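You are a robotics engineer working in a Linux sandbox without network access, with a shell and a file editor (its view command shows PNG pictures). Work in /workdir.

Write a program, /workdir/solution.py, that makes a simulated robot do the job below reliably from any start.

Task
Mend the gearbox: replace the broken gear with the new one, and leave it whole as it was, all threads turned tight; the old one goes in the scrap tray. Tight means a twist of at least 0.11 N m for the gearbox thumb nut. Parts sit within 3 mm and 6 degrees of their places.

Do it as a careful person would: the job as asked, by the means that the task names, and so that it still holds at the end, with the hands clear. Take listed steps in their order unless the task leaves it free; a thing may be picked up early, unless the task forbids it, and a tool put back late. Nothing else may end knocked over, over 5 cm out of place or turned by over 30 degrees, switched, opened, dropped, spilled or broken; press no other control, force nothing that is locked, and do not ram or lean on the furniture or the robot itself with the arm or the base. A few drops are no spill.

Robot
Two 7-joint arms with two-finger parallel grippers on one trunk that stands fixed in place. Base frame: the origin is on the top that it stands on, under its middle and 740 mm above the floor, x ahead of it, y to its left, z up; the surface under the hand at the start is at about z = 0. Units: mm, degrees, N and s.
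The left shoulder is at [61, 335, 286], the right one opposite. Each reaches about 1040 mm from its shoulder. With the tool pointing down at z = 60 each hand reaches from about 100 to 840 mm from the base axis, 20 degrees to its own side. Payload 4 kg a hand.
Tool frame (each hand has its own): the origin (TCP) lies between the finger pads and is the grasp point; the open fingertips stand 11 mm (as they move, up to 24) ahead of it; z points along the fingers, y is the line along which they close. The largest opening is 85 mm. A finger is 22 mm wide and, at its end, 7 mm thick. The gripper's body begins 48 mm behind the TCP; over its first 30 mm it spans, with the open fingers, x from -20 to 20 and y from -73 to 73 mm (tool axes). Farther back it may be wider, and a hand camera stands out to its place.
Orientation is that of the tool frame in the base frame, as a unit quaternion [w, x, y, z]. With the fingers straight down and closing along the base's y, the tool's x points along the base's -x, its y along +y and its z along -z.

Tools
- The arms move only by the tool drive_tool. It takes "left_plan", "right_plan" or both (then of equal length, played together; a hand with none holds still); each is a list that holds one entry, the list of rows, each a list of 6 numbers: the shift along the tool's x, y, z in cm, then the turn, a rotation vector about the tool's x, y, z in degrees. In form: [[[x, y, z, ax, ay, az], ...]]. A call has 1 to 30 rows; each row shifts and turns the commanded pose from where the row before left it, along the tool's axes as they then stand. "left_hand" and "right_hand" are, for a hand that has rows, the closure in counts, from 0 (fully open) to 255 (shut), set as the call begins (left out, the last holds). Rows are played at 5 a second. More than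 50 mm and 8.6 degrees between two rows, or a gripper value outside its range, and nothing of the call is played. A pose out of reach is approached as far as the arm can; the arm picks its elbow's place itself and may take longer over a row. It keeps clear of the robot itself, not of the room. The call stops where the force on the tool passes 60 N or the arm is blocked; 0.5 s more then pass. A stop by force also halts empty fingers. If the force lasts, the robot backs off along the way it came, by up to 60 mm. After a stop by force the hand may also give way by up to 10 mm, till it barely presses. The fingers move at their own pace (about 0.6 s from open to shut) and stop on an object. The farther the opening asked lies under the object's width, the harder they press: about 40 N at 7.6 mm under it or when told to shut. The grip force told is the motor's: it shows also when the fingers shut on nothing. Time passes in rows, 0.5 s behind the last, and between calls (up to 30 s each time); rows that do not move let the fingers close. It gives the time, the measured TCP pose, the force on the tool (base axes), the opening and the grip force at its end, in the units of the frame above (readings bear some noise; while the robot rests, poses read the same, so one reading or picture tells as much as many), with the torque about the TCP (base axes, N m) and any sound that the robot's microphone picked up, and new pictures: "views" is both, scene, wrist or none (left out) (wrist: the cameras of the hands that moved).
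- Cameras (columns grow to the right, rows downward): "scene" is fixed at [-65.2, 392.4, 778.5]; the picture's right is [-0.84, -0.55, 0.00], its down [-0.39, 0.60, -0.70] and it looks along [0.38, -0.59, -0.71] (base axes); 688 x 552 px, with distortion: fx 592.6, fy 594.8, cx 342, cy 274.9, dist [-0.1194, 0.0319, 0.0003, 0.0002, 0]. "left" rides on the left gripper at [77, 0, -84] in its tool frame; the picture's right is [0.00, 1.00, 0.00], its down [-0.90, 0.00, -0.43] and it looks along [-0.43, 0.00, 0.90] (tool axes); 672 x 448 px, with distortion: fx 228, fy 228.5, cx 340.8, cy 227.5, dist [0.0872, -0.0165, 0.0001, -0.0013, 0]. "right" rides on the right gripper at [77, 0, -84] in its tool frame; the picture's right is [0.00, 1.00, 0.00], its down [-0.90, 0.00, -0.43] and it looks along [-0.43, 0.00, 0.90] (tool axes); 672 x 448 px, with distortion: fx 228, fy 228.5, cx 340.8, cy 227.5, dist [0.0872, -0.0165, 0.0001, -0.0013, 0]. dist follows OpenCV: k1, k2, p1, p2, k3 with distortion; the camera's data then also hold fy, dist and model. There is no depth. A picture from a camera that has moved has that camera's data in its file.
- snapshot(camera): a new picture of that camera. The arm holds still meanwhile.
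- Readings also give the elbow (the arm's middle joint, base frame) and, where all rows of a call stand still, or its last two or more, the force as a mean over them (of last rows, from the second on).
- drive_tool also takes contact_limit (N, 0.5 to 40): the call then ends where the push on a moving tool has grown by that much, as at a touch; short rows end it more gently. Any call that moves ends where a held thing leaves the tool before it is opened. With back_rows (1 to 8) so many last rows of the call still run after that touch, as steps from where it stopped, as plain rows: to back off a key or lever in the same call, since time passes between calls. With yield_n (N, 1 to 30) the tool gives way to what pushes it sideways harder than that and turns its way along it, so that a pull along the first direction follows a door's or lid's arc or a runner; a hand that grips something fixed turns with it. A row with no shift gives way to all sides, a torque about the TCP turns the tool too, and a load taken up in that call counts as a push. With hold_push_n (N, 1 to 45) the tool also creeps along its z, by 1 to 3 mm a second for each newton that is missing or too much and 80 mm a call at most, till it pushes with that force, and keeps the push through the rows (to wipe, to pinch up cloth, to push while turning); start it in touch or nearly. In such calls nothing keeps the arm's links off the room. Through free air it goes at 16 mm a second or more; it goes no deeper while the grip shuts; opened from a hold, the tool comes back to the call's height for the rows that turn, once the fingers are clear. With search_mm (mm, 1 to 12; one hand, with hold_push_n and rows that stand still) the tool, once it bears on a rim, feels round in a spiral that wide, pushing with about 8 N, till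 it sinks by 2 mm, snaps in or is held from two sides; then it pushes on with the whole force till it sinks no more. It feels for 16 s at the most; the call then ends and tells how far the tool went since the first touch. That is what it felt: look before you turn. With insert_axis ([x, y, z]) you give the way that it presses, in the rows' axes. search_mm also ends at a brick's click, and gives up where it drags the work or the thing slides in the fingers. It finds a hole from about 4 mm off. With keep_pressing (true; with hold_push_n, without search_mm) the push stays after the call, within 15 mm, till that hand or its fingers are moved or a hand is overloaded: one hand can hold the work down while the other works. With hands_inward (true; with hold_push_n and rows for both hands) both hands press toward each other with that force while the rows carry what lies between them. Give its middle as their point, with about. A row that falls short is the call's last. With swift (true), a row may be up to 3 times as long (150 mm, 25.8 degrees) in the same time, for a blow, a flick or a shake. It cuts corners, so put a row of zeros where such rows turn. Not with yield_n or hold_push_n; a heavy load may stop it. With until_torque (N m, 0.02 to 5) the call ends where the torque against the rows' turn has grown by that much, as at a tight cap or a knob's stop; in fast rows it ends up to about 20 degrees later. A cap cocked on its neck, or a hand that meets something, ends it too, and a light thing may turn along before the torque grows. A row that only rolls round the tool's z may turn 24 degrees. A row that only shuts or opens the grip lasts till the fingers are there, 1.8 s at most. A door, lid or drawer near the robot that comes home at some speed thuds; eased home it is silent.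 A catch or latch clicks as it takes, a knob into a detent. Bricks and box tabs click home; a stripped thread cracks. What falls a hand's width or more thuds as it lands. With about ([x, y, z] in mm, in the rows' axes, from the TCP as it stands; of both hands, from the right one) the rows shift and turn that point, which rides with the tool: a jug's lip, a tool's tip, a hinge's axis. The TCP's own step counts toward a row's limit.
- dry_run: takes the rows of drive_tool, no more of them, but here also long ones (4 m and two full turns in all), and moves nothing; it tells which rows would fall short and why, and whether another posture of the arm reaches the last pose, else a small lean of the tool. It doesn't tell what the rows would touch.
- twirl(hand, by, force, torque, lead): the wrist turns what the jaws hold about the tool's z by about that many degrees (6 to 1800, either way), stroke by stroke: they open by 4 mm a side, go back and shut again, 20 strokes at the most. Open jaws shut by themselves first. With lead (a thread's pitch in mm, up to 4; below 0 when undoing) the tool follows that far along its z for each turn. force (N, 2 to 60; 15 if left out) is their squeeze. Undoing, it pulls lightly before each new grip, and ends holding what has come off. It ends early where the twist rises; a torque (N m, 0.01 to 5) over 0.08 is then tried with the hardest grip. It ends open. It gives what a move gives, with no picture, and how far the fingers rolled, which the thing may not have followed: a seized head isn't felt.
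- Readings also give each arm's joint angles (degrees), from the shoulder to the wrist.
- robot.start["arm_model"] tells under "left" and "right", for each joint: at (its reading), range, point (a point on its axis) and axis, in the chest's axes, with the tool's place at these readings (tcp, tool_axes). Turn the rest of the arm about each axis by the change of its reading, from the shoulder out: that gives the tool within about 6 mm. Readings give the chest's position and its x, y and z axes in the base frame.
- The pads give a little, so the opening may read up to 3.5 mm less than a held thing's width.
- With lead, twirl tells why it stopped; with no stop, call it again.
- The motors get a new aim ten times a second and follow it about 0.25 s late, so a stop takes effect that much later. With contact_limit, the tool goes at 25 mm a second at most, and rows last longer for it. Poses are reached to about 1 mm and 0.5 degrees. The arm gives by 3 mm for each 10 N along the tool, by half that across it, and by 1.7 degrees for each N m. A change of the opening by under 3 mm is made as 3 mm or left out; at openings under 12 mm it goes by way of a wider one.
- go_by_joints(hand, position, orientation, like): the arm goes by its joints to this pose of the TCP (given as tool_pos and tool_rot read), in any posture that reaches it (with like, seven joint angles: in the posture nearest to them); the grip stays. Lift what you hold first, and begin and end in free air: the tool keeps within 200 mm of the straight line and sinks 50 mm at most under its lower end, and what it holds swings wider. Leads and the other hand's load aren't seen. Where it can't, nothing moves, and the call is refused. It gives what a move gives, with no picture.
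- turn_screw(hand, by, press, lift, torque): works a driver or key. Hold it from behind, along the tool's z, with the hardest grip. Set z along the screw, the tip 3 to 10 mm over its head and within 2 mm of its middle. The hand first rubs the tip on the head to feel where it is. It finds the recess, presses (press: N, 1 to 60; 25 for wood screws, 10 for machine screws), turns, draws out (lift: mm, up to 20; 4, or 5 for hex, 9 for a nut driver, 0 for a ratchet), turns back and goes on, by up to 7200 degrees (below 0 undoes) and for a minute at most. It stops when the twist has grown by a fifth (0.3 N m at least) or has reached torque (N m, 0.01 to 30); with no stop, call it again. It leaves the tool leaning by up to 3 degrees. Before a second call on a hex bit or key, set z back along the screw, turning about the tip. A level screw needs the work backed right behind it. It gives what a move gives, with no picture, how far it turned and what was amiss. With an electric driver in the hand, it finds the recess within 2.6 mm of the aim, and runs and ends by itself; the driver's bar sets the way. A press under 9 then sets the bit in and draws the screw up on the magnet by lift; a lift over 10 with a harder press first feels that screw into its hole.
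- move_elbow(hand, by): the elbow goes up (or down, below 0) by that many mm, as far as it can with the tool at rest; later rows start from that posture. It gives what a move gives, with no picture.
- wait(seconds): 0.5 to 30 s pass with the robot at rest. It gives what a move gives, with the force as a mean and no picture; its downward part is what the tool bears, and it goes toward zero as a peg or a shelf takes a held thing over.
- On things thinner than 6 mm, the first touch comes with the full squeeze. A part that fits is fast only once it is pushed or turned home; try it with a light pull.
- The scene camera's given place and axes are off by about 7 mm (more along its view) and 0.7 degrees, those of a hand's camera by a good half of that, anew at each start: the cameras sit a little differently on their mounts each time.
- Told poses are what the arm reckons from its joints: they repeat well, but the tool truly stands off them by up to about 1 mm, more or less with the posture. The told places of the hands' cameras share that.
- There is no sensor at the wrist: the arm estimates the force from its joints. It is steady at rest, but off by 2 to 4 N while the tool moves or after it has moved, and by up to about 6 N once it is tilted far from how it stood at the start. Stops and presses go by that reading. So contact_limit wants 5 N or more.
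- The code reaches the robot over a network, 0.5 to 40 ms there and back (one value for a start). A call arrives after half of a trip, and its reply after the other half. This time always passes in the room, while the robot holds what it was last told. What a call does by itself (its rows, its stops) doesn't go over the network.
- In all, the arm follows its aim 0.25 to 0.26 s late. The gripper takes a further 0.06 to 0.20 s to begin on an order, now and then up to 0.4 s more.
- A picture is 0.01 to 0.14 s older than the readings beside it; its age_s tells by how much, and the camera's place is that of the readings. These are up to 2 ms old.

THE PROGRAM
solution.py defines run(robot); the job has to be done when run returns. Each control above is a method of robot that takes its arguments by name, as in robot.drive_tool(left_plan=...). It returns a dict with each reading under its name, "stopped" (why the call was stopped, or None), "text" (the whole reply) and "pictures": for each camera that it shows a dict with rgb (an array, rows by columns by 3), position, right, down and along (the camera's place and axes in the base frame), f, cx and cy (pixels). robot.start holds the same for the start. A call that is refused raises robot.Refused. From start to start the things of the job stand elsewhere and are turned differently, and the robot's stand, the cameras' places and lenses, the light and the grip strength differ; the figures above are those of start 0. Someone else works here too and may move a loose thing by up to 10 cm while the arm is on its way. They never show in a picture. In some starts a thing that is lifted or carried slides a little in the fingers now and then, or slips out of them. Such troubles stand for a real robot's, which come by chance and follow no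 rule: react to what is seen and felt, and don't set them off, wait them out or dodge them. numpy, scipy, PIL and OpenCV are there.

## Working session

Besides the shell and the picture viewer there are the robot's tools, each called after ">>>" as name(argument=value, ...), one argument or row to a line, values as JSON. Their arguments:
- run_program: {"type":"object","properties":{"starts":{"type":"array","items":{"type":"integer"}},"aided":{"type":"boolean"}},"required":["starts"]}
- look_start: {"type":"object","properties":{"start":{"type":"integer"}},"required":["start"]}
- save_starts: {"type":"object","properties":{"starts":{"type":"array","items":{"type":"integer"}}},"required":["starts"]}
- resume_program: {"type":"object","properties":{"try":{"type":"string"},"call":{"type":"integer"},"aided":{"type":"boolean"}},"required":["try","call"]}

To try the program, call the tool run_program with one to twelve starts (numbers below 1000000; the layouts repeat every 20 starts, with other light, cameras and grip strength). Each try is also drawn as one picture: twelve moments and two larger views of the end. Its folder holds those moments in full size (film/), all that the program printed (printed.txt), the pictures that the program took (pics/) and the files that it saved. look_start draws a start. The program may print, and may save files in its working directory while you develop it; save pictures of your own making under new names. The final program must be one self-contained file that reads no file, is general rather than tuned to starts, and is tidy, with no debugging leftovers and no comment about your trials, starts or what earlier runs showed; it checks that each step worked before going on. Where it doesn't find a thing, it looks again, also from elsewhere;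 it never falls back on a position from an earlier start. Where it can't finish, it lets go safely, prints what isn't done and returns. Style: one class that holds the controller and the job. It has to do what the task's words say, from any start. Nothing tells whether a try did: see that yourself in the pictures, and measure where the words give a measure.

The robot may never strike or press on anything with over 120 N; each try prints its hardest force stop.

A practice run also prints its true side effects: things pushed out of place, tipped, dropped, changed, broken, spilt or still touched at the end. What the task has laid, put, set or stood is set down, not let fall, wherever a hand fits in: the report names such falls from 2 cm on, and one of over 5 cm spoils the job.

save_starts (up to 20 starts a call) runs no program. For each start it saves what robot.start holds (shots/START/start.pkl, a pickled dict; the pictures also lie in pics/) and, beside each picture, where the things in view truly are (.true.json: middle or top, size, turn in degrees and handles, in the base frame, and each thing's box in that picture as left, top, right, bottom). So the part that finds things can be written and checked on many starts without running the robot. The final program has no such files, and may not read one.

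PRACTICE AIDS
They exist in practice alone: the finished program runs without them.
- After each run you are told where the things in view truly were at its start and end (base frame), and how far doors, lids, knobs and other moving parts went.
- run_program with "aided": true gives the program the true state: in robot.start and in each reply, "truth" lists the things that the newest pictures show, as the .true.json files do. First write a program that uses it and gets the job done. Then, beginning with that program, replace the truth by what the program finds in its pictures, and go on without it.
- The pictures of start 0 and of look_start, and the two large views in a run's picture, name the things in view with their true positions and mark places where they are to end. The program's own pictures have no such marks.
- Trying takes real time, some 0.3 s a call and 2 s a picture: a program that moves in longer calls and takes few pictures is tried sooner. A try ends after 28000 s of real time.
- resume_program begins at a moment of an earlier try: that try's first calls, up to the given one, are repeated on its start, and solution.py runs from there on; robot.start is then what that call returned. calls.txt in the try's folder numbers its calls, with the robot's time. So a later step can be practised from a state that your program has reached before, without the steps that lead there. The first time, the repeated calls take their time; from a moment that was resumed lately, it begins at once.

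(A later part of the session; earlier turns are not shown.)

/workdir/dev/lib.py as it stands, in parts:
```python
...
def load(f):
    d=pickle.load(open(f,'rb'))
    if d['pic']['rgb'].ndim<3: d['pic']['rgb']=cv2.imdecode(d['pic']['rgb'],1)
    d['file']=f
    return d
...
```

```bash
cd /workdir; cat dev/part_vision.py
```

```text
"""Mend the gearbox: strip it, scrap the broken gear, fit the new one and build it up again.

Everything is found with the hand cameras, by fitting the edges of simple part models to the
pictures. A pose is a pair (position, rotation matrix); a part's origin is its middle.
Units: mm, degrees, N and N m.
"""
from types import SimpleNamespace

import cv2
import numpy as np
from scipy import ndimage
from scipy.spatial.transform import Rotation

UP = np.array([0.0, 0.0, 1.0])
LEVEL = np.eye(3)
STILL = [0.0] * 6
HOLE_PITCH = 12.7
CELL = 2.5
TABLE = np.stack(np.meshgrid(np.arange(0, 620, CELL), np.arange(-480, 480, CELL), [0.0],
                             indexing="ij"), -1)[:, :, 0]

# A colour is a stretch of (log red/green, log green/blue), relative to the table, with a tolerance.
BEIGE = ((0.0, -0.01), (0.01, 0.03), 0.045)
GREY = ((-0.06, -0.10), (-0.08, -0.14), 0.05)
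GREEN = ((-0.30, 0.12), (-0.55, 0.28), 0.14)
RED = ((0.45, -0.08), (1.2, -0.26), 0.2)
BRASS = ((0.14, 0.48), (0.32, 0.9), 0.085)
YELLOW = ((0.10, 0.68), (0.12, 1.3), 0.06)
BROWN = ((0.11, 0.10), (0.15, 0.18), 0.06)


# ---------------------------------------------------------------- geometry

def unit(v):
    return v / np.maximum(np.linalg.norm(v, axis=-1, keepdims=True), 1e-9)


def turn(vector):
    return Rotation.from_rotvec(vector, degrees=True).as_matrix()


def turn_of(rot):
    return Rotation.from_matrix(rot).as_rotvec(degrees=True)


def heading(v):
    return np.degrees(np.arctan2(v[1], v[0]))


def tilt_of(rot):
    return np.degrees(np.arccos(np.clip(rot[2, 2], -1, 1)))


def apart(a, b):
    """Distance seen from above."""
    return np.linalg.norm((np.asarray(a)[..., :2] - np.asarray(b)[..., :2]), axis=-1)


def square(reach, step, axes=LEVEL[:2]):
    """Shifts on a square grid that is spanned by two axes."""
    n = int(np.ceil(reach / step))
    return np.mgrid[-n:n + 1, -n:n + 1].reshape(2, -1).T * step @ axes


# ---------------------------------------------------------------- part models

def circle(radius, z, x=0.0, y=0.0):
    """Edge points, each with a short tangent."""
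    a = np.linspace(0, 2 * np.pi, max(8, int(2.5 * radius)), endpoint=False)
    c, s, span = np.cos(a), np.sin(a), min(1.1, radius / 5)
    return np.c_[x + radius * c, y + radius * s, z + 0 * a, -s * span, c * span, 0 * a]


def line(a, b, gap=3.0):
    n = max(1, int(np.linalg.norm(b - a) / gap))
    return np.c_[a + (np.arange(n)[:, None] + 0.5) / n * (b - a), np.tile(unit(b - a), (n, 1))]


def outline(radius, z, stretch):
    if not stretch:
        return circle(radius, z)
    signs = np.array([[1, 1, 1], [-1, 1, 1], [-1, -1, 1], [1, -1, 1]])
    corners = signs * [radius + stretch, radius, z]
    return np.vstack([line(corners[i - 1], corners[i]) for i in range(4)])


def radial(part, points):
    """Distance from a part's axis; its contours are circles, or rectangles for a long part."""
    x, y = points[..., 0], points[..., 1]
    return np.maximum(abs(x) - part.stretch, abs(y)) if part.stretch else np.hypot(x, y)


def inside(part, points, skin=0.3):
    r, z = radial(part, points), points[..., 2]
    return np.any([(r > inner + skin if inner else True) & (r < outer - skin) & (z > low + skin)
                   & (z < high - skin) for inner, outer, low, high in part.rings], axis=0)


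def model(colour, rings, holes=(), stretch=0.0, spins=(0,), **handling):
    """A part as a stack of rings (inner radius, outer radius, from, to) with holes
    (radius, z, x, y). spins are the turns about its axis that are worth trying."""
    rings = np.array(rings, float)
    half = rings[:, 3].max() / 2
    rings[:, 2:] -= half
    edges = [outline(r, z, stretch) for ring in rings for r in ring[:2] if r for z in ring[2:]]
    edges += [circle(r, z - half, *at) for r, z, *at in holes]
    part = SimpleNamespace(colour=colour, rings=rings, stretch=stretch, half=half, spins=spins,
                           radius=rings[:, 1].max(), edges=np.vstack(edges), **handling)
    box = [part.radius + stretch, part.radius, half]
    cloud = np.random.default_rng(0).uniform(-1, 1, (2000, 3)) * box
    part.body = cloud[inside(part, cloud, 1.0)][:50]
    return part


def bolt_circle(count, spread, radius, faces):
    angles = np.linspace(0, 2 * np.pi, count, endpoint=False)
    return [(radius, z, spread * np.cos(a), spread * np.sin(a)) for a in angles for z in faces]


def gear(colour, rings, width, along):
    holes = [(2.3, 0), (2.3, 36)] + bolt_circle(8, 18, 3, rings[1][2:])
    return model(colour, rings, holes, spins=range(0, 45, 5), width=width, opening=34, hold=33,
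                 seat=(along, 0, 40))


def thumb_nut(along):
    return model(BRASS, [(0, 6.5, 0, 3), (0, 11.1, 3, 12)], [(2, 0), (2, 12)], width=22.3,
                 opening=40, hold=20, seat=(along, 0, 66))


# width: between the pads; opening: to come down around it; hold: TCP above the part's middle;
# seat: place of its middle in the gearbox, whose x axis points to the handwheel's end.
STEP_GEAR = [(0, 7, 0, 5), (0, 29.2, 5, 10), (0, 10.2, 10, 26), (0, 6.8, 26, 36)]
PINION_HOLE = (5.2, 10, 3 * HOLE_PITCH, 0)  # counted several times: it alone tells the ends apart
PLATE_HOLES = 4 * [PINION_HOLE] + [(1.8, 10, i * HOLE_PITCH, j * HOLE_PITCH) for i in range(-8, 9)
                                   for j in (-1, 0, 1) if (i, j) != (3, 0)]
PARTS = {
    "handwheel": model(RED, [(0, 8.7, 0, 13.5), (19.2, 22.9, 11.7, 21), (0, 20, 13.5, 16.5)],
                       bolt_circle(6, 13, 2.9, (13.5, 16.5)), spins=range(0, 60, 6),
                       width=47.9, opening=64, hold=19.5, seat=(3 * HOLE_PITCH, 0, 73.5)),
    "near nut": thumb_nut(7 * HOLE_PITCH),
    "far nut": thumb_nut(-7 * HOLE_PITCH),
    "top plate": model(GREEN, [(0, 22, 0, 10)], PLATE_HOLES, stretch=86,
                       spins=(-2, 0, 2, 178, 180, 182), width=44, opening=60, hold=19,
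                       seat=(0, 0, 55)),
    "yellow gear": gear(YELLOW, [(0, 6.7, 0, 18), (0, 29.2, 18, 22.5), (0, 7.8, 22.5, 36)], 15.8,
                        -3 * HOLE_PITCH),
    "broken gear": gear(BROWN, STEP_GEAR, 14, 0),
    "new gear": gear(BRASS, STEP_GEAR, 14, 0),
    "scrap tray": model(GREY, [(0, 48, 0, 3.5), (47, 49, 0, 24)], stretch=5, spins=range(0, 180, 6)),
}


def resting(part, rot):
    """Height of a part's middle above what it lies on."""
    return -(part.edges[:, :3] @ rot[2]).min()


def visible_edges(part, pose, eye):
    """Points and tangents (base frame) of the edges that a part shows to an eye."""
    place, rot = pose
    eye = (eye - place) @ rot
    edges = [part.edges]
    if not part.stretch:
        side = unit(np.cross(UP, eye))
        edges += [line(side * r + UP * low, side * r + UP * high)
                  for _, outer, low, high in part.rings for r in (outer, -outer)]
    edges = np.vstack(edges)
    points = edges[:, None, :3]
    rays = points + unit(eye - points) * np.geomspace(0.8, 60, 22)[:, None]
    edges = edges[~inside(part, rays).any(1)]
    return edges[:, :3] @ rot.T + place, edges[:, 3:] @ rot.T


# ---------------------------------------------------------------- pictures

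def make_view(picture, tool, opening, error):
    """An undistorted picture with its edge maps. error is the camera's mounting error
    (shift and turn in its own axes), shared by all views of that camera."""
    lens = np.array([[picture["f"], 0, picture["cx"]],
                     [0, picture.get("fy", picture["f"]), picture["cy"]], [0, 0, 1]])
    rows, columns = picture["rgb"].shape[:2]
    u, v = cv2.initUndistortRectifyMap(lens, np.array(picture.get("dist", [0.0] * 5), float), None,
                                       lens, (columns, rows), cv2.CV_32FC1)
    rgb = cv2.remap(picture["rgb"], u, v, cv2.INTER_CUBIC, borderMode=cv2.BORDER_REPLICATE)
    rgb = cv2.GaussianBlur(rgb.astype(np.float32), (0, 0), 0.7)
    view = SimpleNamespace(
        lens=lens, error=error, tool=tool, opening=opening, tints={},
        place=np.array(picture["position"], float),
        axes=np.array([picture["right"], picture["down"], picture["along"]], float).T)
    clear = ((u > 2) & (u < columns - 3) & (v > 2) & (v < rows - 3)).astype(np.float32)
    stages = []
    for corners in hand_blocks(opening):
        hull = cv2.convexHull(project(view, corners @ tool[1].T + tool[0]).astype(np.int32))
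        stages.append(cv2.fillConvexPoly(clear, hull, 0).copy())
    view.clear = np.dstack([stages[0], stages[-1]])
    log = np.log(rgb + 12)
    view.tone = 2 * log - log.mean(2, keepdims=True)
    view.chroma = -np.diff(np.log(rgb + 4), axis=2)
    du, dv = (cv2.Sobel(view.tone, -1, *order, scale=1 / 8) for order in ((1, 0), (0, 1)))
    uu, vv, uv = (cv2.GaussianBlur(m.sum(2), (0, 0), 0.5) for m in (du * du, dv * dv, du * dv))
    view.busy = cv2.GaussianBlur(uu + vv, (0, 0), 2.5)
    scale = 1.3 / (uu + vv + view.busy / 2 + 0.04 ** 2)
    view.edges = cv2.GaussianBlur(np.dstack([(vv - uu) * scale, -2 * uv * scale]), (0, 0), 0.8)
    return view


def fingertip(opening):
    """How far the fingertips stand ahead of the TCP."""
    return 24.3 - 13.3 * (max(opening - 10, 0) / 75) ** 2.7


def hand_blocks(opening):
    """Corners (tool frame) of convex blocks that cover the gripper: its body, then the fingers."""
    def slab(x, y, z):
        return [(i, j, z) for i in (-x, x) for j in y]

    inner, tip = opening / 2, fingertip(opening)
    blocks = [slab(21, (-45, 45), -52) + slab(35, (-45, 45), -80)]
    for side in (-1, 1):
        knuckle = side * np.array([inner, inner + 26])
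        blocks.append(slab(11.5, side * np.array([inner, inner + 8]), tip + 0.5)
                      + slab(11.5, knuckle, tip - 35))
        blocks.append(slab(16, knuckle, tip - 36) + slab(19, side * np.array([12, 72]), -68))
    return [np.array(block) for block in blocks]


def camera(view):
    return view.place + view.axes @ view.error[:3], view.axes @ turn(view.error[3:])


def project(view, points):
    eye, axes = camera(view)
    q = (points - eye) @ (axes @ view.lens.T)
    return np.where(q[..., 2:] > 1, q[..., :2] / np.maximum(q[..., 2:], 1), -9.0)


def sample(image, pixels):
    flat = pixels.reshape(-1, 2).astype(np.float32)
    padded = np.pad(flat, ((0, -len(flat) % 512 or 512), (0, 0))).reshape(-1, 512, 2)
    values = cv2.remap(image, padded, None, cv2.INTER_LINEAR).reshape(-1, *image.shape[2:])
    return values[:len(flat)].reshape(*pixels.shape[:-1], *image.shape[2:])


def in_sight(view, points, pixels):
    """1 where points are in the picture and clear of the gripper; fingers hide nothing between them."""
    clear = sample(view.clear, pixels)
    between = abs((points - view.tool[0]) @ view.tool[1][:, 1]) < view.opening / 2 + 1
    return np.where(between, clear[..., 0], clear[..., 1])


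def likeness(chroma, colour):
    a, b = np.array(colour[0]), np.array(colour[1])
    t = np.clip((chroma - a) @ (b - a) / ((b - a) @ (b - a)), 0, 1)
    miss = np.linalg.norm(chroma - a - t[..., None] * (b - a), axis=-1)
    return (1 / (1 + (miss / colour[2]) ** 4)).astype(np.float32)


def tinted(view, colour):
    """How much each pixel of a view looks like a colour."""
    if colour not in view.tints:
        view.tints[colour] = cv2.dilate(likeness(view.chroma, colour), np.ones((3, 3)))
    return view.tints[colour]


def scores(views, part, pose, shifts):
    """How well edges and colour bear out a part at a pose, for each of some shifts of it."""
    total, weight = 0.0, 0.0
    body = part.body @ pose[1].T + pose[0]
    for view in views:
        points, tangents = visible_edges(part, pose, camera(view)[0])
        t = unit(project(view, points + tangents) - project(view, points))
        direction = np.c_[t[:, 0] ** 2 - t[:, 1] ** 2, 2 * t[:, 0] * t[:, 1]]
        pixels = project(view, points + shifts[:, None])
        clear = in_sight(view, points + shifts[:, None], pixels)
        tint = tinted(view, part.colour)
        edge = (sample(view.edges, pixels) * direction).sum(2) * (0.3 + 0.7 * sample(tint, pixels))
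        edge = (edge * clear).mean(1)
        pixels = project(view, body + shifts[:, None])
        shown = in_sight(view, body + shifts[:, None], pixels)
        colour = (sample(tint, pixels) * shown).sum(1) / (shown.sum(1) + 1)
        total = total + edge * np.minimum(1, 0.25 + 1.25 * colour)
        weight = weight + clear.mean(1)
    return total / np.maximum(weight, 0.6)


def slide(views, part, pose, reach, axes=LEVEL[:2]):
    """The best-scoring shift of a pose within a square: (score, pose)."""
    step = 1.5 * min(np.linalg.norm(v.place - pose[0]) / v.lens[0, 0] for v in views)
    shifts = square(reach, max(step, reach / 12), axes)
    found = scores(views, part, pose, shifts)
    return found.max(), (pose[0] + shifts[found.argmax()], pose[1])


def best(results):
    return max(results, key=lambda result: result[0])


def spin(views, part, pose, reach):
    """Like slide, but the part may also be turned about its own axis."""
    return best(slide(views, part, (pose[0], pose[1] @ turn(UP * a)), reach) for a in part.spins)


def edge_offsets(view, part, pose, reach):
    """For each model edge point: the point, how its pixel moves across the edge per mm,
    how many pixels off the nearest picture edge lies, and a weight."""
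    eye, axes = camera(view)
    points, tangents = visible_edges(part, pose, eye)
    pixels = project(view, points)
    t = project(view, points + tangents) - pixels
    normal = unit(t)[:, ::-1] * [1, -1]
    steps = np.arange(-reach - 1, reach + 1.1, 0.5)
    across = pixels[:, None] + steps[:, None] * normal[:, None]
    profile = sum(sample(view.tone, across + k * t[:, None]) for k in (-1, 0, 1)) / 3
    slope = np.linalg.norm(profile[:, 2:] - profile[:, :-2], axis=2)
    a, b, c, steps = slope[:, :-2], slope[:, 1:-1], slope[:, 2:], steps[2:-2]
    merit = ((b >= a) & (b > c)) * np.sqrt(b) * np.exp(-(steps / reach) ** 2)
    peak = np.arange(len(points)), merit.argmax(1)
    a, b, c = a[peak], b[peak], c[peak]
    found = (merit[peak] > 0) & (in_sight(view, points, pixels) > 0.99)
    offset = steps[peak[1]] + 0.25 * (a - c) / np.minimum(a - 2 * b + c, -1e-6)
    q = (points - eye) @ axes
    m = normal * np.diag(view.lens)[:2] / q[:, 2:]
    gain = np.c_[m, -(m * q[:, :2]).sum(1) / q[:, 2]] @ axes.T
    return points, gain, offset * found, found * b * b / (b * b + 0.12 ** 2)


def fit(views, part, pose, freedom, frame=LEVEL, mount=None):
    """Refine a pose on the picture edges: (score, pose). freedom says how far it may be off in
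    shift and turn along the axes of frame. With mount, the camera's mounting error is fitted too."""
    place, rot = pose
    spread = np.r_[freedom, mount or []]
    moved = np.r_[np.zeros(6), views[0].error if mount else []]
    for reach in (3.5, 3, 2.5, 2, 1.5, 1.5):
        table = []
        for view in views:
            points, gain, offset, weight = edge_offsets(view, part, (place, rot), reach)
            columns = [gain @ frame, np.radians(np.cross(points - place, gain)) @ frame]
            if mount:
                eye, axes = camera(view)
                columns += [-gain @ axes, -np.radians(np.cross(points - eye, gain)) @ axes]
            table.append(np.column_stack([*columns, offset, weight]))
        table = np.vstack(table)
        gain, offset, weight = table[:, :-2], table[:, -2], table[:, -1]
        step = np.zeros(len(spread))
        for _ in range(5):
            trust = weight / (1 + ((offset - gain @ step) / (0.6 * reach)) ** 2) ** 2
            step = np.linalg.solve(gain.T * trust @ gain + np.diag(spread ** -2.0),
                                   gain.T * trust @ offset - moved / spread ** 2)
        moved = moved + step
        place, rot = place + frame @ step[:3], turn(frame @ step[3:6]) @ rot
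        if mount:
            views[0].error[:] = moved[6:]
    return scores(views, part, (place, rot), np.zeros((1, 3)))[0], (place, rot)


def colour_spots(views, part, floor, allowed):
    """Poses on the table grid where a patch of the part's size and colour lies, best first."""
    points = TABLE + UP * (floor + part.half)[..., None]
    seen = sum(sample(v.clear[..., 1], project(v, points)) for v in views)
    tint = sum(sample(tinted(v, part.colour) * v.clear[..., 1], project(v, points)) for v in views)
    tint = (tint + 0.003) / (seen + 0.01)
    n = int((1.5 * part.radius + part.stretch + 10) / CELL)
    patch = np.dstack([*np.mgrid[-n:n + 1, -n:n + 1] * CELL, np.zeros((2 * n + 1,) * 2)])
    yaws = np.arange(0, 180, 4) if part.stretch else [0]
    response = []
    for yaw in yaws:
        r = radial(part, patch @ turn(UP * yaw))
        core, ring = r < part.radius, (r > part.radius + 4) & (r < part.radius + 12)
        response.append(cv2.filter2D(tint, -1, core / core.sum() - 0.6 * ring / ring.sum()))
    top = np.max(response, 0) * allowed
    peaks = np.argwhere((top == ndimage.maximum_filter(top, 11)) & (top > 0.2))
    peaks = sorted(map(tuple, peaks), key=lambda cell: -top[cell])
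    return [(points[cell], turn(UP * yaws[np.argmax([r[cell] for r in response])])) for cell in peaks]


def tumbles():
    """Rotations that point a part's axis every way."""
    for tilt in np.linspace(0, 180, 15):
        for bearing in np.linspace(0, 360, int(26 * np.sin(np.radians(tilt))) + 1, endpoint=False):
            yield turn(UP * bearing) @ turn([0, tilt, 0])


def locate(views, part, floor, allowed, tumbled=False):
    """The best (score, pose) of a loose part on the table grid's allowed cells. floor holds the
    height of what it would lie on; only a tumbled part is tried in other ways than upright."""
    found = [(0.0, None)]
    for place, rot in colour_spots(views, part, floor, allowed)[:4]:
        ground = place[2] - part.half
        lift = 8 if ground or tumbled and part.stretch else 0.2
        guesses = [(place, rot)]
        if tumbled and not part.stretch:
            lying = [(np.r_[place[:2], ground + resting(part, r)], r) for r in tumbles()]
            ranked = sorted((slide(views[:1], part, pose, 4 + part.radius / 3) for pose in lying),
                            key=lambda result: -result[0])
            guesses += [(place, turn([0, 180, 0]))] + [pose for _, pose in ranked[:6]]
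        for pose in guesses:
            lean = 6 if ground or tumbled and part.stretch or 1 < tilt_of(pose[1]) < 179 else 0.1
            if not part.stretch:
                pose = slide(views, part, pose, 10)[1]
            pose = spin(views, part, pose, 12 if part.stretch else 4)[1]
            found.append(fit(views, part, pose, [4, 4, max(lift, lean / 4), lean, lean, 4]))
    return best(found)
```

```bash
cd /workdir; cat dev/lib.py dev/tv.py dev/t6.py dev/t9.py dev/t10.py dev/mk.sh; ls runs; ls runs/015_start9 | head -40
```

```text
import pickle,cv2,glob,numpy as np,os,re
np.set_printoptions(precision=2,suppress=True,linewidth=200)
RUNS=sorted(glob.glob('/workdir/runs/014_*')+glob.glob('/workdir/runs/015_*'),key=lambda s:int(s.split('start')[-1]))
def load(f):
    d=pickle.load(open(f,'rb'))
    if d['pic']['rgb'].ndim<3: d['pic']['rgb']=cv2.imdecode(d['pic']['rgb'],1)
    d['file']=f
    return d
def files(run,pat): return sorted(glob.glob(f'{run}/v_*_{pat}.pkl'))
def mont(ims,cols,out,labels=None):
    h=max(i.shape[0] for i in ims); w=max(i.shape[1] for i in ims); L=[]
    for k,i in enumerate(ims):
        if i.ndim==2: i=np.dstack([i]*3)
        i=np.ascontiguousarray(np.pad(np.clip(i,0,255).astype(np.uint8),((0,h-i.shape[0]),(0,w-i.shape[1]),(0,0))))
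        if labels: cv2.putText(i,str(labels[k]),(3,13),0,.45,(0,255,255),1)
        L.append(i)
    while len(L)%cols: L.append(L[0]*0)
    cv2.imwrite(out,np.vstack([np.hstack(L[i:i+cols]) for i in range(0,len(L),cols)])[:,:,::-1])
from lib import *
import importlib,sys
import part_vision as S
from part_vision import *
cal=pickle.load(open('cal2.pkl','rb'))
NAME={'wheel':'handwheel','nutA':'near nut','nutB':'far nut','plate':'top plate','yellow':'yellow gear','broken':'broken gear','new':'new gear'}
TN={'handwheel':'red handwheel','near nut':'gearbox thumb nut','far nut':'gearbox thumb nut','top plate':'green top plate','yellow gear':'yellow gear','broken gear':'broken gear','new gear':'new gear','scrap tray':'scrap tray'}
_w={}
def base_run(f):
    r=os.path.dirname(f); return r if (r,'right') in cal else '/workdir/runs/015_start'+r.split('start')[-1]
def white(r,h):
    if (r,h) not in _w:
        d=[d for d in map(load,files(r,'survey_')) if d['hand']==h][0]; v=make_view(d['pic'],d['pose'],d['w'],cal[r,h][0])
        _w[r,h]=np.median(sample(v.chroma,project(v,TABLE[40:120,110:270])).reshape(-1,2),0)
    return _w[r,h]
def V(d,err=None):
    r=base_run(d['file']); v=make_view(d['pic'],d['pose'],d['w'],cal[r,d['hand']][0].copy() if err is None else err); v.chroma=v.chroma-white(r,d['hand']); v.tints={}; v.rgb=cv2.undistort(d['pic']['rgb'],v.lens,d['pic']['dist']); return v
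def truth(d,name,near=None):
    c=[t for t in d['truth'] if t['name']==TN[name]]
    if not c: return None
    t=min(c,key=lambda t:apart(t['centre'],near)) if near is not None else c[0]
    return t
def draw(v,items,crop=None,scale=3,mask=True):
    im=cv2.resize((255*(v.rgb/255.)**.75).astype(np.uint8),None,fx=scale,fy=scale,interpolation=cv2.INTER_CUBIC)
    if mask: cv2.drawContours(im,cv2.findContours(cv2.resize((v.clear[...,1]>.5).astype(np.uint8),None,fx=scale,fy=scale,interpolation=0),1,1)[0],-1,(255,0,255),1)
    for part,pose in items:
        for u in project(v,visible_edges(part,pose,camera(v)[0])[0]): cv2.circle(im,tuple(np.round((u+.5)*scale-.5).astype(int)),1,(0,255,255),-1)
    if crop:
        c=(project(v,items[0][1][0])*scale).astype(int); im=np.pad(im,((crop,crop),(crop,crop),(0,0)))[max(0,c[1]):c[1]+2*crop,max(0,c[0]):c[0]+2*crop]
    return im
from tv import *
import time
PLATE=PARTS['top plate']; WHEEL=PARTS['handwheel']
def seat(box,part): return box[0]+box[1]@part.seat,box[1]
new={}
for r in RUNS:
    t0=time.time(); G=cal[r,'right'][1]; G=np.r_[np.round(G[:2]),0]; G=np.array(truth(load(files(r,'survey_')[0]),'top plate')['centre'])*[1,1,0]
    box=(G+[-4,4,0],turn(UP*92)); err={h:np.zeros(6) for h in('left','right')}
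    for h in err:
        vs=[V(d,err[h]) for d in map(load,files(r,'cal_')) if d['hand']==h]
        p=seat(box,WHEEL); fits=[]
        for v in vs:
            c=max((slide([v],WHEEL,(p[0]+UP*dz,p[1]),16) for dz in(-10,-5,0,5,10)),key=lambda x:x[0])
            fits.append(fit([v],WHEEL,c[1],[5,5,5,.3,.3,.1]))
        A=np.vstack([np.c_[LEVEL[:,:2],-v.axes] for v in vs]); b=np.concatenate([f[1][0]-UP*WHEEL.seat[2] for f in fits])
        x=np.linalg.lstsq(A,b,rcond=None)[0]; err[h][:3]=x[2:]; e0=err[h].copy()
        c=max((slide(vs,PLATE,(np.r_[x[:2],55]-R[:,0]*38.1,R),3) for R in(turn(UP*a)@box[1] for a in range(-5,6))),key=lambda x:x[0])
        s,p=fit(vs,PLATE,c[1],[9,9,.01,.01,.01,9],mount=[4,4,6,.5,.5,.5])
        w=fit(vs,WHEEL,seat((p[0]*[1,1,0],p[1]),WHEEL),[5,5,5,.01,.01,.01]); n=[fit(vs,PARTS[k],seat((p[0]*[1,1,0],p[1]),PARTS[k]),[5,5,5,.01,.01,.01]) for k in('near nut','far nut')]
        print(r[-7:],h[0],'%.2f'%min(f[0] for f in fits),'res %.1f'%abs(A@x-b).max(),'%.2f'%s,(p[0]-G)[:2],'%.2f'%heading(p[1][:,0]),(err[h]-e0)[:3],'wheel',((w[1][0]-p[0])@p[1]+UP*55).round(1),'nuts',[((k[1][0]-p[0])@p[1]+UP*55).round(1).tolist() for k in n])
        new[r,h]=err[h],p[0],heading(p[1][:,0])
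pickle.dump(new,open('cal2.pkl','wb'))
from tv import *
from collections import defaultdict
st=defaultdict(list); bad=[]
def inhand(v,part,tool,prior):
    place,rot=tool[0]+tool[1]@prior[0],tool[1]@prior[1]; T=tool[1]
    if not part.stretch: rot=spin([v],part,(place,rot),3)[1][1]
    c=best(slide([v],part,(place,turn(T[:,1]*a)@rot),6,T.T[[0,2]]) for a in(0,))
    return fit([v],part,c[1],[3,1,3,1,3,3],T)
for r in RUNS:
    if r.endswith('014_start1'): continue
    for f in sorted(glob.glob(r+'/v_*')):
        m=re.search(r'_(grasped|held|over)_(\w+)\.',f)
        if not m: continue
        d=load(f); n=NAME[m[2]]; part=PARTS[n]; t=truth(d,n,d['pose'][0]); p0,T=d['pose']
        if not t or apart(t['centre'],p0)>30: continue
        v=V(d); R=turn(UP*(t['yaw']+180))
        s,p=inhand(v,part,d['pose'],(np.array([0,0,part.hold]),T.T@R))
        rel=(p[0]-p0)@T-[0,0,part.hold]; e=(p[0]-t['centre'])@T; pitch=np.degrees((p[1][:,2]@T)[0])
        if m[1]=='grasped': ref=np.r_[rel,pitch]; continue
        dif=np.r_[rel,pitch]-ref
        st[m[2].rstrip('AB')].append([s,*e,pitch,*dif])
        if s<.25 or np.linalg.norm(dif[:3])>2.2 or abs(pitch)>4: bad.append((f[-30:],round(float(s),2),e,dif,t['tilt'],draw(v,[(part,p)],130,2)))
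for k,L in sorted(st.items()):
    L=np.array(L); print(k,len(L),'score min %.2f med %.2f'%(L[:,0].min(),np.median(L[:,0])),'err mean',L[:,1:5].mean(0),'sd',L[:,1:5].std(0),'dif sd',L[:,5:].std(0))
print(len(bad))
for b in bad[:20]: print(*b[:5])
if bad: mont([b[5] for b in bad[:15]],5,'a.png',[b[0] for b in bad])
from tv import *
import time
F=np.zeros(TABLE.shape[:2]); ims=[]
for r in RUNS[1:]:
    ds=[load(f) for f in files(r,'survey_')]; vs=[V(d) for d in ds]; G=cal[r,'right'][1]; line_=r[-7:]
    off=(abs(TABLE[...,0]-G[0])>55)|(abs(TABLE[...,1]-G[1])>130)
    for n in('new gear','scrap tray'):
        t=truth(ds[0],n) or truth(ds[1],n); t0=time.time(); s,p=locate(vs,PARTS[n],F,off); t1=time.time()
        s2,p2=locate(vs,PARTS[n],F,off&(apart(TABLE,t['centre'])>70))
        line_+=' | %s %.2f %s decoy %.2f %.1fs'%(n,s,(p[0]-t['centre'])[:2].round(1),s2,t1-t0)
    print(line_)
    cvs=vs+[V(load(f)) for f in files(r,'cal_')]
    def free(vs):
        return np.max([sample(likeness(cv2.GaussianBlur(v.chroma,(0,0),1.5),BEIGE)*v.clear[...,1]*(v.busy<.05**2),project(v,TABLE)) for v in vs],0)
    im=sample(vs[0].rgb,project(vs[0],TABLE))*.5+sample(vs[1].rgb,project(vs[1],TABLE))*.5; im[...,2]+=(free(cvs)<.5)*120; ims.append(im)
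mont(ims[:12],4,'a.png',[r[-7:] for r in RUNS[1:]])
#!/bin/bash
cat /workdir/dev/base.py $1 > /workdir/solution.py
002_start0
003_start0
004_start0
005_start0
006_start0
007_start0
008_start0
009_start0
010_start0
011_start0
012_start0
013_start0
014_start1
014_start17
014_start2
015_start1
015_start11
015_start12
015_start14
015_start15
015_start3
015_start4
015_start5
015_start6
015_start7
015_start8
015_start9
016_start9
017_start9
018_start4
019_start4
calls.txt
film
film.png
pics
printed.txt
solution.py
v_001_survey_.pkl
v_002_survey_.pkl
v_003_cal_.pkl
v_004_cal_.pkl
v_005_cal_.pkl
v_006_cal_.pkl
v_007_cal_.pkl
v_008_cal_.pkl
v_009_cal_.pkl
v_010_cal_.pkl
v_011_seated_wheel.pkl
v_012_grasped_wheel.pkl
v_013_held_wheel.pkl
v_014_held_wheel.pkl
v_015_over_wheel.pkl
v_016_down_wheel.pkl
v_017_parked_wheel.pkl
v_018_seated_nutA.pkl
v_019_grasped_nutA.pkl
v_020_held_nutA.pkl
v_021_lost_nutA.pkl
v_022_lost2_nutA.pkl
```

View /workdir/start0/pics/000_scene.png

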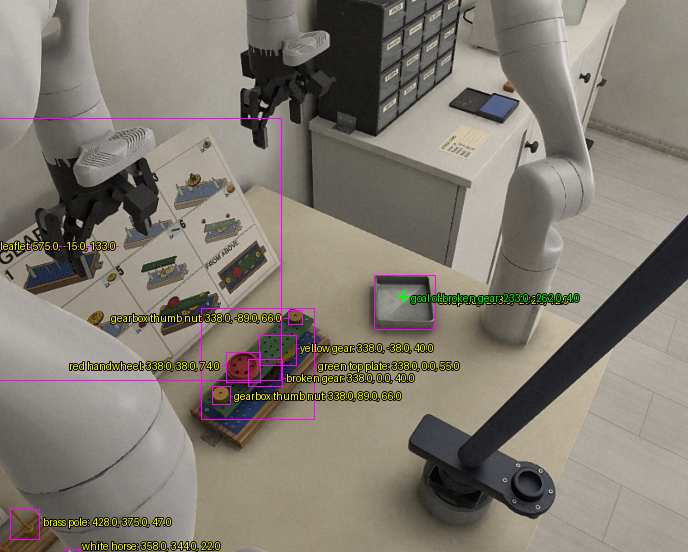

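```bash
cd /workdir; wc runs/015_start5/printed.txt; cut -c1-170 runs/015_start5/printed.txt | grep -v "TEXT" | awk 'NR>=20 && NR<=75'; grep TEXT runs/015_start*/printed.txt | cut -d: -f2- | sed 's/[0-9.-]\+/N/g' | sort | uniq -c | sort -rn | head -20
```

```text
  406 10110 48457 runs/015_start5/printed.txt
  58.2 go       r [388.  -49.9 139.6] yaw -89.8 e [-0.   0.1 -0.4] [ 0.  -0.2  0.2] F [1.0, 1.7, -0.4] Tz 0.08 w 85.2 0.1 j [23 63] 
park plate [276. -36.] 46.0
park wheel [388. 156.] 48.0
park yellow [176. -12.] 48.0
park nutA [312. 132.] 45.271284253105414
park nutB [ 404. -240.] 40.61178575186362
  58.9 go       r [388.1 -49.9 139.7] yaw -90.2 e [ 0.1  0.1 -0.3] [ 0.  -0.2 -0.2] F [1.0, 1.8, -0.3] Tz 0.07 w 85.2 0.1 j [23 63] 
  60.1 go       r [386.9 -11.8 124.4] yaw -90.2 e [-0.5  0.1 -0.6] [ 0.  -0.2 -0.2] F [0.0, 0.1, 0.3] Tz 0.13 w 64.5 0.0 j [21 59] 
    TRUTH 11 seated wheel [388.0, -12.0, 74.0] -90.0 tilt 0 in tool [-0.2  1.  50.4]
  61.2 go       r [387.7 -11.8  93.4] yaw -90.2 e [0.3 0.1 0.4] [ 0.  -0.2 -0.2] F [0.6, 1.4, 0.6] Tz 0.04 w 64.5 0.1 j [20 60] 
  63.0 dither   r [387.8 -12.2  93.3] yaw -89.8 e [ 0.4 -0.3  0.3] [ 0.  -0.2  0.2] F [1.0, 0.8, -0.7] Tz -0.02 w 64.5 0.0 j [20 61] 
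  64.5 grip     r [387.7 -12.   93.4] yaw -90.0 e [ 0.3 -0.1  0.4] [ 0.  -0.2 -0. ] F [0.9, 0.6, -0.9] Tz 0.03 w 48.0 36.3 j [20 60] 
    TRUTH 12 grasped wheel [387.0, -12.0, 74.0] -90.0 tilt 1 in tool [ 0.  -0.8 19.4]
  66.7 go       r [386.7 -11.6 109.8] yaw -90.0 e [-0.7  0.3  0.8] [ 0.1 -0.1 -0. ] F [0.6, 2.3, -0.3] Tz 0.06 w 48.0 36.8 j [21 60] 
    TRUTH 13 held wheel [386.0, -11.0, 90.0] -90.0 tilt 1 in tool [ 0.6 -0.7 19.8]
  67.4 go       r [387.5 -11.6 115.2] yaw -90.0 e [0.1 0.3 0.2] [ 0.1 -0.1 -0. ] F [1.1, 1.9, -2.2] Tz -0.07 w 48.0 36.9 j [21 60] 
    TRUTH 14 held wheel [387.0, -11.0, 96.0] -90.0 tilt 2 in tool [ 0.6 -0.5 19.2]
  68.9 go       r [387.5 156.5 114.9] yaw -89.8 e [-0.5  0.5 -0.1] [ 0.  -0.2  0.2] F [-0.6, -0.4, -0.4] Tz 0.16 w 48.0 37.1 j [21 46] 
    TRUTH 15 over wheel [387.0, 157.0, 95.0] -90.0 tilt 1 in tool [ 0.5 -0.6 19.9]
  70.0 go       r [387.6 155.8  39.6] yaw -89.8 e [-0.4 -0.2 -0.4] [ 0.  -0.2  0.2] F [0.6, 0.8, -0.7] Tz 0.05 w 48.0 36.6 j [19 47] 
  71.8 go       r [388.1 156.2  30.6] yaw -90.0 e [0.1 0.2 8.6] [ 0.  -0.2 -0. ] F [0.4, 0.5, 0.3] Tz 0.05 w 48.0 36.8 j [18 47] stopped in row 7 (right hand): the force 
    TRUTH 16 down wheel [388.0, 156.0, 11.0] -90.0 tilt 1 in tool [-0.2 -0.2 19.6]
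  72.9 grip     r [388.  156.1  30.5] yaw -90.0 e [-0.   0.1 -0.1] [ 0.  -0.2 -0. ] F [0.4, 0.7, 0.0] Tz 0.07 w 64.8 0.0 j [18 47] 
  73.6 go       r [388.2 155.8  70.1] yaw -89.8 e [ 0.2 -0.2  0.1] [ 0.1 -0.1  0.2] F [1.1, 1.4, -0.2] Tz 0.1 w 64.8 0.0 j [19 46] 
    TRUTH 17 parked wheel [388.0, 156.0, 11.0] -90.0 tilt 0 in tool [ 0.1 -0.3 59.1]
  74.6 go       r [388.  156.  125.6] yaw -90.0 e [-0.  -0.   0.6] [ 0.  -0.2 -0. ] F [0.4, 2.8, -1.1] Tz 0.05 w 64.8 0.0 j [19 44] 
  75.3 go       r [388.  156.2 125.4] yaw -90.0 e [-0.   0.2  0.4] [ 0.  -0.2 -0. ] F [0.2, 2.8, -1.0] Tz 0.04 w 64.8 0.0 j [19 44] 
  76.4 go       r [387.2  38.7 125.4] yaw -90.0 e [-0.2 -0.2  0.4] [ 0.3 -0.2 -0. ] F [1.5, 2.7, -0.5] Tz -0.02 w 39.5 0.0 j [20 54] 
    TRUTH 18 seated nutA [388.0, 39.0, 66.0] -90.0 tilt 0 in tool [-0.   0.6 59.4]
  77.5 go       r [387.1  38.7  85.5] yaw -90.0 e [-0.3 -0.2 -0.5] [-0.1 -0.1 -0. ] F [0.3, 2.2, 1.2] Tz 0.07 w 39.5 0.0 j [18 55] 
  80.4 raw      r [387.5  39.   85.9] yaw 107.8 e [ 0.1  0.1 -0.1] [ 0.  -0.2 -0.2] F [0.3, 0.7, -0.3] Tz -0.07 w 31.5 0.0 j [ 69 -74] 
  82.1 dither   r [387.8  39.3  86.1] yaw 108.1 e [0.4 0.4 0.1] [-0.   0.   0.1] F [0.4, 1.2, -1.2] Tz -0.03 w 31.5 0.0 j [ 69 -74] 
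  87.2 undo     r [388.4  39.   86.6] yaw 24.2 e [ 1.   0.1 -4.2] [ 0.1 -0.1  0.2] F [5.3, 5.6, -10.0] Tz 0.07 w 22.5 36.4 j [-62 113] 
  92.2 back     r [387.1  39.4  87.6] yaw 107.8 e [-0.3  0.5  0.8] [ 0.2  0.  -0.2] F [0.4, 1.3, -0.9] Tz 0.02 w 32.0 0.0 j [ 68 -75] 
  97.5 undo     r [388.7  39.5  86.7] yaw 23.9 e [ 1.3  0.6 -4.9] [ 0.1 -0.1 -0.1] F [4.3, 5.2, -12.7] Tz 0.11 w 22.0 36.7 j [-66 110] 
 102.5 back     r [387.4  38.5  87.4] yaw 107.8 e [-0.  -0.4 -0.2] [ 0.   0.3 -0.2] F [-0.1, 2.3, 0.6] Tz -0.09 w 32.0 0.2 j [ 64 -77] 
 107.6 undo     r [388.4  38.9  87.8] yaw 24.2 e [ 1.  -0.  -4.6] [-0.   0.   0.2] F [5.1, 5.6, -11.1] Tz 0.11 w 22.5 36.5 j [-62 113] 
 112.3 back     r [387.6  39.5  88.8] yaw 107.6 e [0.2 0.6 0.4] [ 0.1 -0.3 -0.4] F [0.0, 0.7, -0.5] Tz -0.01 w 32.5 0.1 j [ 68 -75] 
 117.6 undo     r [388.4  39.   89.1] yaw 24.1 e [ 1.   0.1 -4.1] [ 0.2 -0.2  0.1] F [3.6, 3.8, -9.2] Tz 0.07 w 22.5 37.3 j [-66 111] 
 122.5 back     r [387.7  39.1  89.4] yaw 108.1 e [0.3 0.2 0.2] [ 0.  -0.2  0.1] F [-0.3, 2.4, -1.3] Tz 0.09 w 32.5 0.0 j [ 64 -77] 
 127.8 undo     r [388.1  39.1  89.5] yaw 24.2 e [ 0.7  0.2 -4.5] [ 0.1 -0.4  0.2] F [5.0, 4.0, -9.3] Tz 0.0 w 22.5 36.7 j [-62 113] 
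 132.6 back     r [387.1  39.3  89.8] yaw 107.8 e [-0.3  0.4 -0.2] [ 0.2 -0.1 -0.2] F [-0.1, 2.7, -1.2] Tz 0.04 w 32.5 0.0 j [ 68 -75] 
 137.7 undo     r [388.5  39.3  90. ] yaw 24.2 e [ 1.1  0.4 -4.8] [ 0.1 -0.1  0.2] F [3.7, 4.4, -11.8] Tz 0.14 w 22.5 36.6 j [-66 111] 
 142.6 back     r [387.2  39.1  90.4] yaw 107.8 e [-0.2  0.2 -0.4] [ 0.3  0.1 -0.2] F [-0.9, 1.7, -0.2] Tz 0.12 w 32.0 0.1 j [ 64 -77] 
 147.8 undo     r [388.8  39.1  90.9] yaw 24.4 e [ 1.4  0.2 -4.7] [0.1 0.  0.4] F [4.4, 4.5, -9.1] Tz -0.03 w 22.5 36.9 j [-58 116] 
 152.7 back     r [387.5  39.5  91.9] yaw 107.8 e [0.1 0.6 0.3] [ 0.3 -0.  -0.2] F [1.7, 2.1, -1.2] Tz 0.08 w 32.0 0.2 j [ 67 -76] 
 157.9 undo     r [387.7  39.   96.1] yaw 24.1 e [ 0.3  0.1 -0.3] [ 0.1 -0.1  0.1] F [4.3, 1.5, -1.6] Tz 0.04 w 22.5 36.5 j [-59 116] 
    TRUTH 19 grasped nutA [387.0, 39.0, 75.0] -40.0 tilt 0 in tool [ 0.7  0.3 21.1]
 159.0 go       r [387.1  38.7 103.9] yaw 23.9 e [-0.3 -0.2 -0.2] [ 0.1  0.1 -0.1] F [0.1, 1.2, -1.7] Tz 0.03 w 22.5 36.4 j [-60 116] 
 159.9 go       r [387.   38.8 110.6] yaw 23.9 e [-0.4 -0.1 -0.4] [ 0.1  0.1 -0.1] F [0.5, 0.7, -1.1] Tz 0.0 w 22.5 36.9 j [-60 116] 
    TRUTH 20 held nutA [386.0, 38.0, 90.0] -40.0 tilt 0 in tool [ 1.2 -0.4 20.6]
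 163.5 go       r [312.1 132.7 111.4] yaw -90.1 e [0.1 0.7 0.4] [ 0.2  0.  -0.1] F [1.0, 0.7, -0.5] Tz 0.09 w 22.5 36.7 j [-30   9] 
    TRUTH 21 over nutA [312.0, 132.0, 90.0] -154.0 tilt 0 in tool [-0.8 -0.1 21.4]
 164.4 go       r [312.1 132.6  35.7] yaw -89.8 e [ 0.1  0.6 -0.3] [ 0.1 -0.1  0.2] F [0.0, 0.7, -0.6] Tz 0.02 w 22.5 37.0 j [-28   6] 
 166.0 go       r [312.3 132.3  27.3] yaw -89.8 e [0.3 0.3 9.3] [-0.   0.   0.2] F [0.1, 1.0, 1.0] Tz 0.11 w 22.5 37.1 j [-27   6] stopped in row 5 (right hand): the forc
    TRUTH 22 down nutA [312.0, 131.0, 6.0] -154.0 tilt 0 in tool [-1.3 -0.3 21.3]
     12     TEXT heard: pop
     11     TEXT heard: snap
      1     TEXT heard: thud
```

```bash
cd /workdir; grep -h -o "\] [a-zA-Z].*$" runs/01[4-9]_start*/printed.txt | grep -v "^\] yaw\|^\] F\|^\] Tz" | head -0; grep -h " j \[" runs/01[4-9]_start*/printed.txt | sed 's/.* j \[[^]]*\] *//' | sed 's/[0-9.]\+/N/g' | sort | uniq -c | sort -rn | head -20; python3 -c "
import pickle
d=pickle.load(open('/workdir/shots/0/start.pkl','rb'))
print(d.keys()); print(d['pictures']['right'].keys())
"
```

```text
   3559 
    154 stopped in row N (right hand): the force on the tool changed by as much as was asked; the commanded pose now lies on the row's line, as far along as the tool got
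     20 stopped in row N (left hand): the force on the tool changed by as much as was asked; the commanded pose now lies on the row's line, as far along as the tool got
      5 stopped in row N (right hand): the held thing left the tool; the commanded pose is now the measured one
      4 the twist at the wrist rose to the torque asked for
      1 stopped in row N (right hand): it sank and bears again, or is held from two sides; the commanded pose is now the measured one
      1 stopped in row N (left hand): the held thing left the tool; the commanded pose is now the measured one
      1 stopped in row N (left hand): it sank and bears again, or is held from two sides; the commanded pose is now the measured one
dict_keys(['stopped', 'text', 'time', 'left_tool_pos', 'left_tool_rot', 'left_ft_force', 'left_wrist_torque', 'left_grip_width', 'left_gripper_force', 'left_joint angles', 'left_elbow', 'right_tool_pos', 'right_tool_rot', 'right_ft_force', 'right_wrist_torque', 'right_grip_width', 'right_gripper_force', 'right_joint angles', 'right_elbow', 'chest position', 'chest axes', 'pictures', 'arm_model'])
dict_keys(['position', 'right', 'down', 'along', 'f', 'cx', 'cy', 'fy', 'dist', 'model', 'age_s', 'rgb'])
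```

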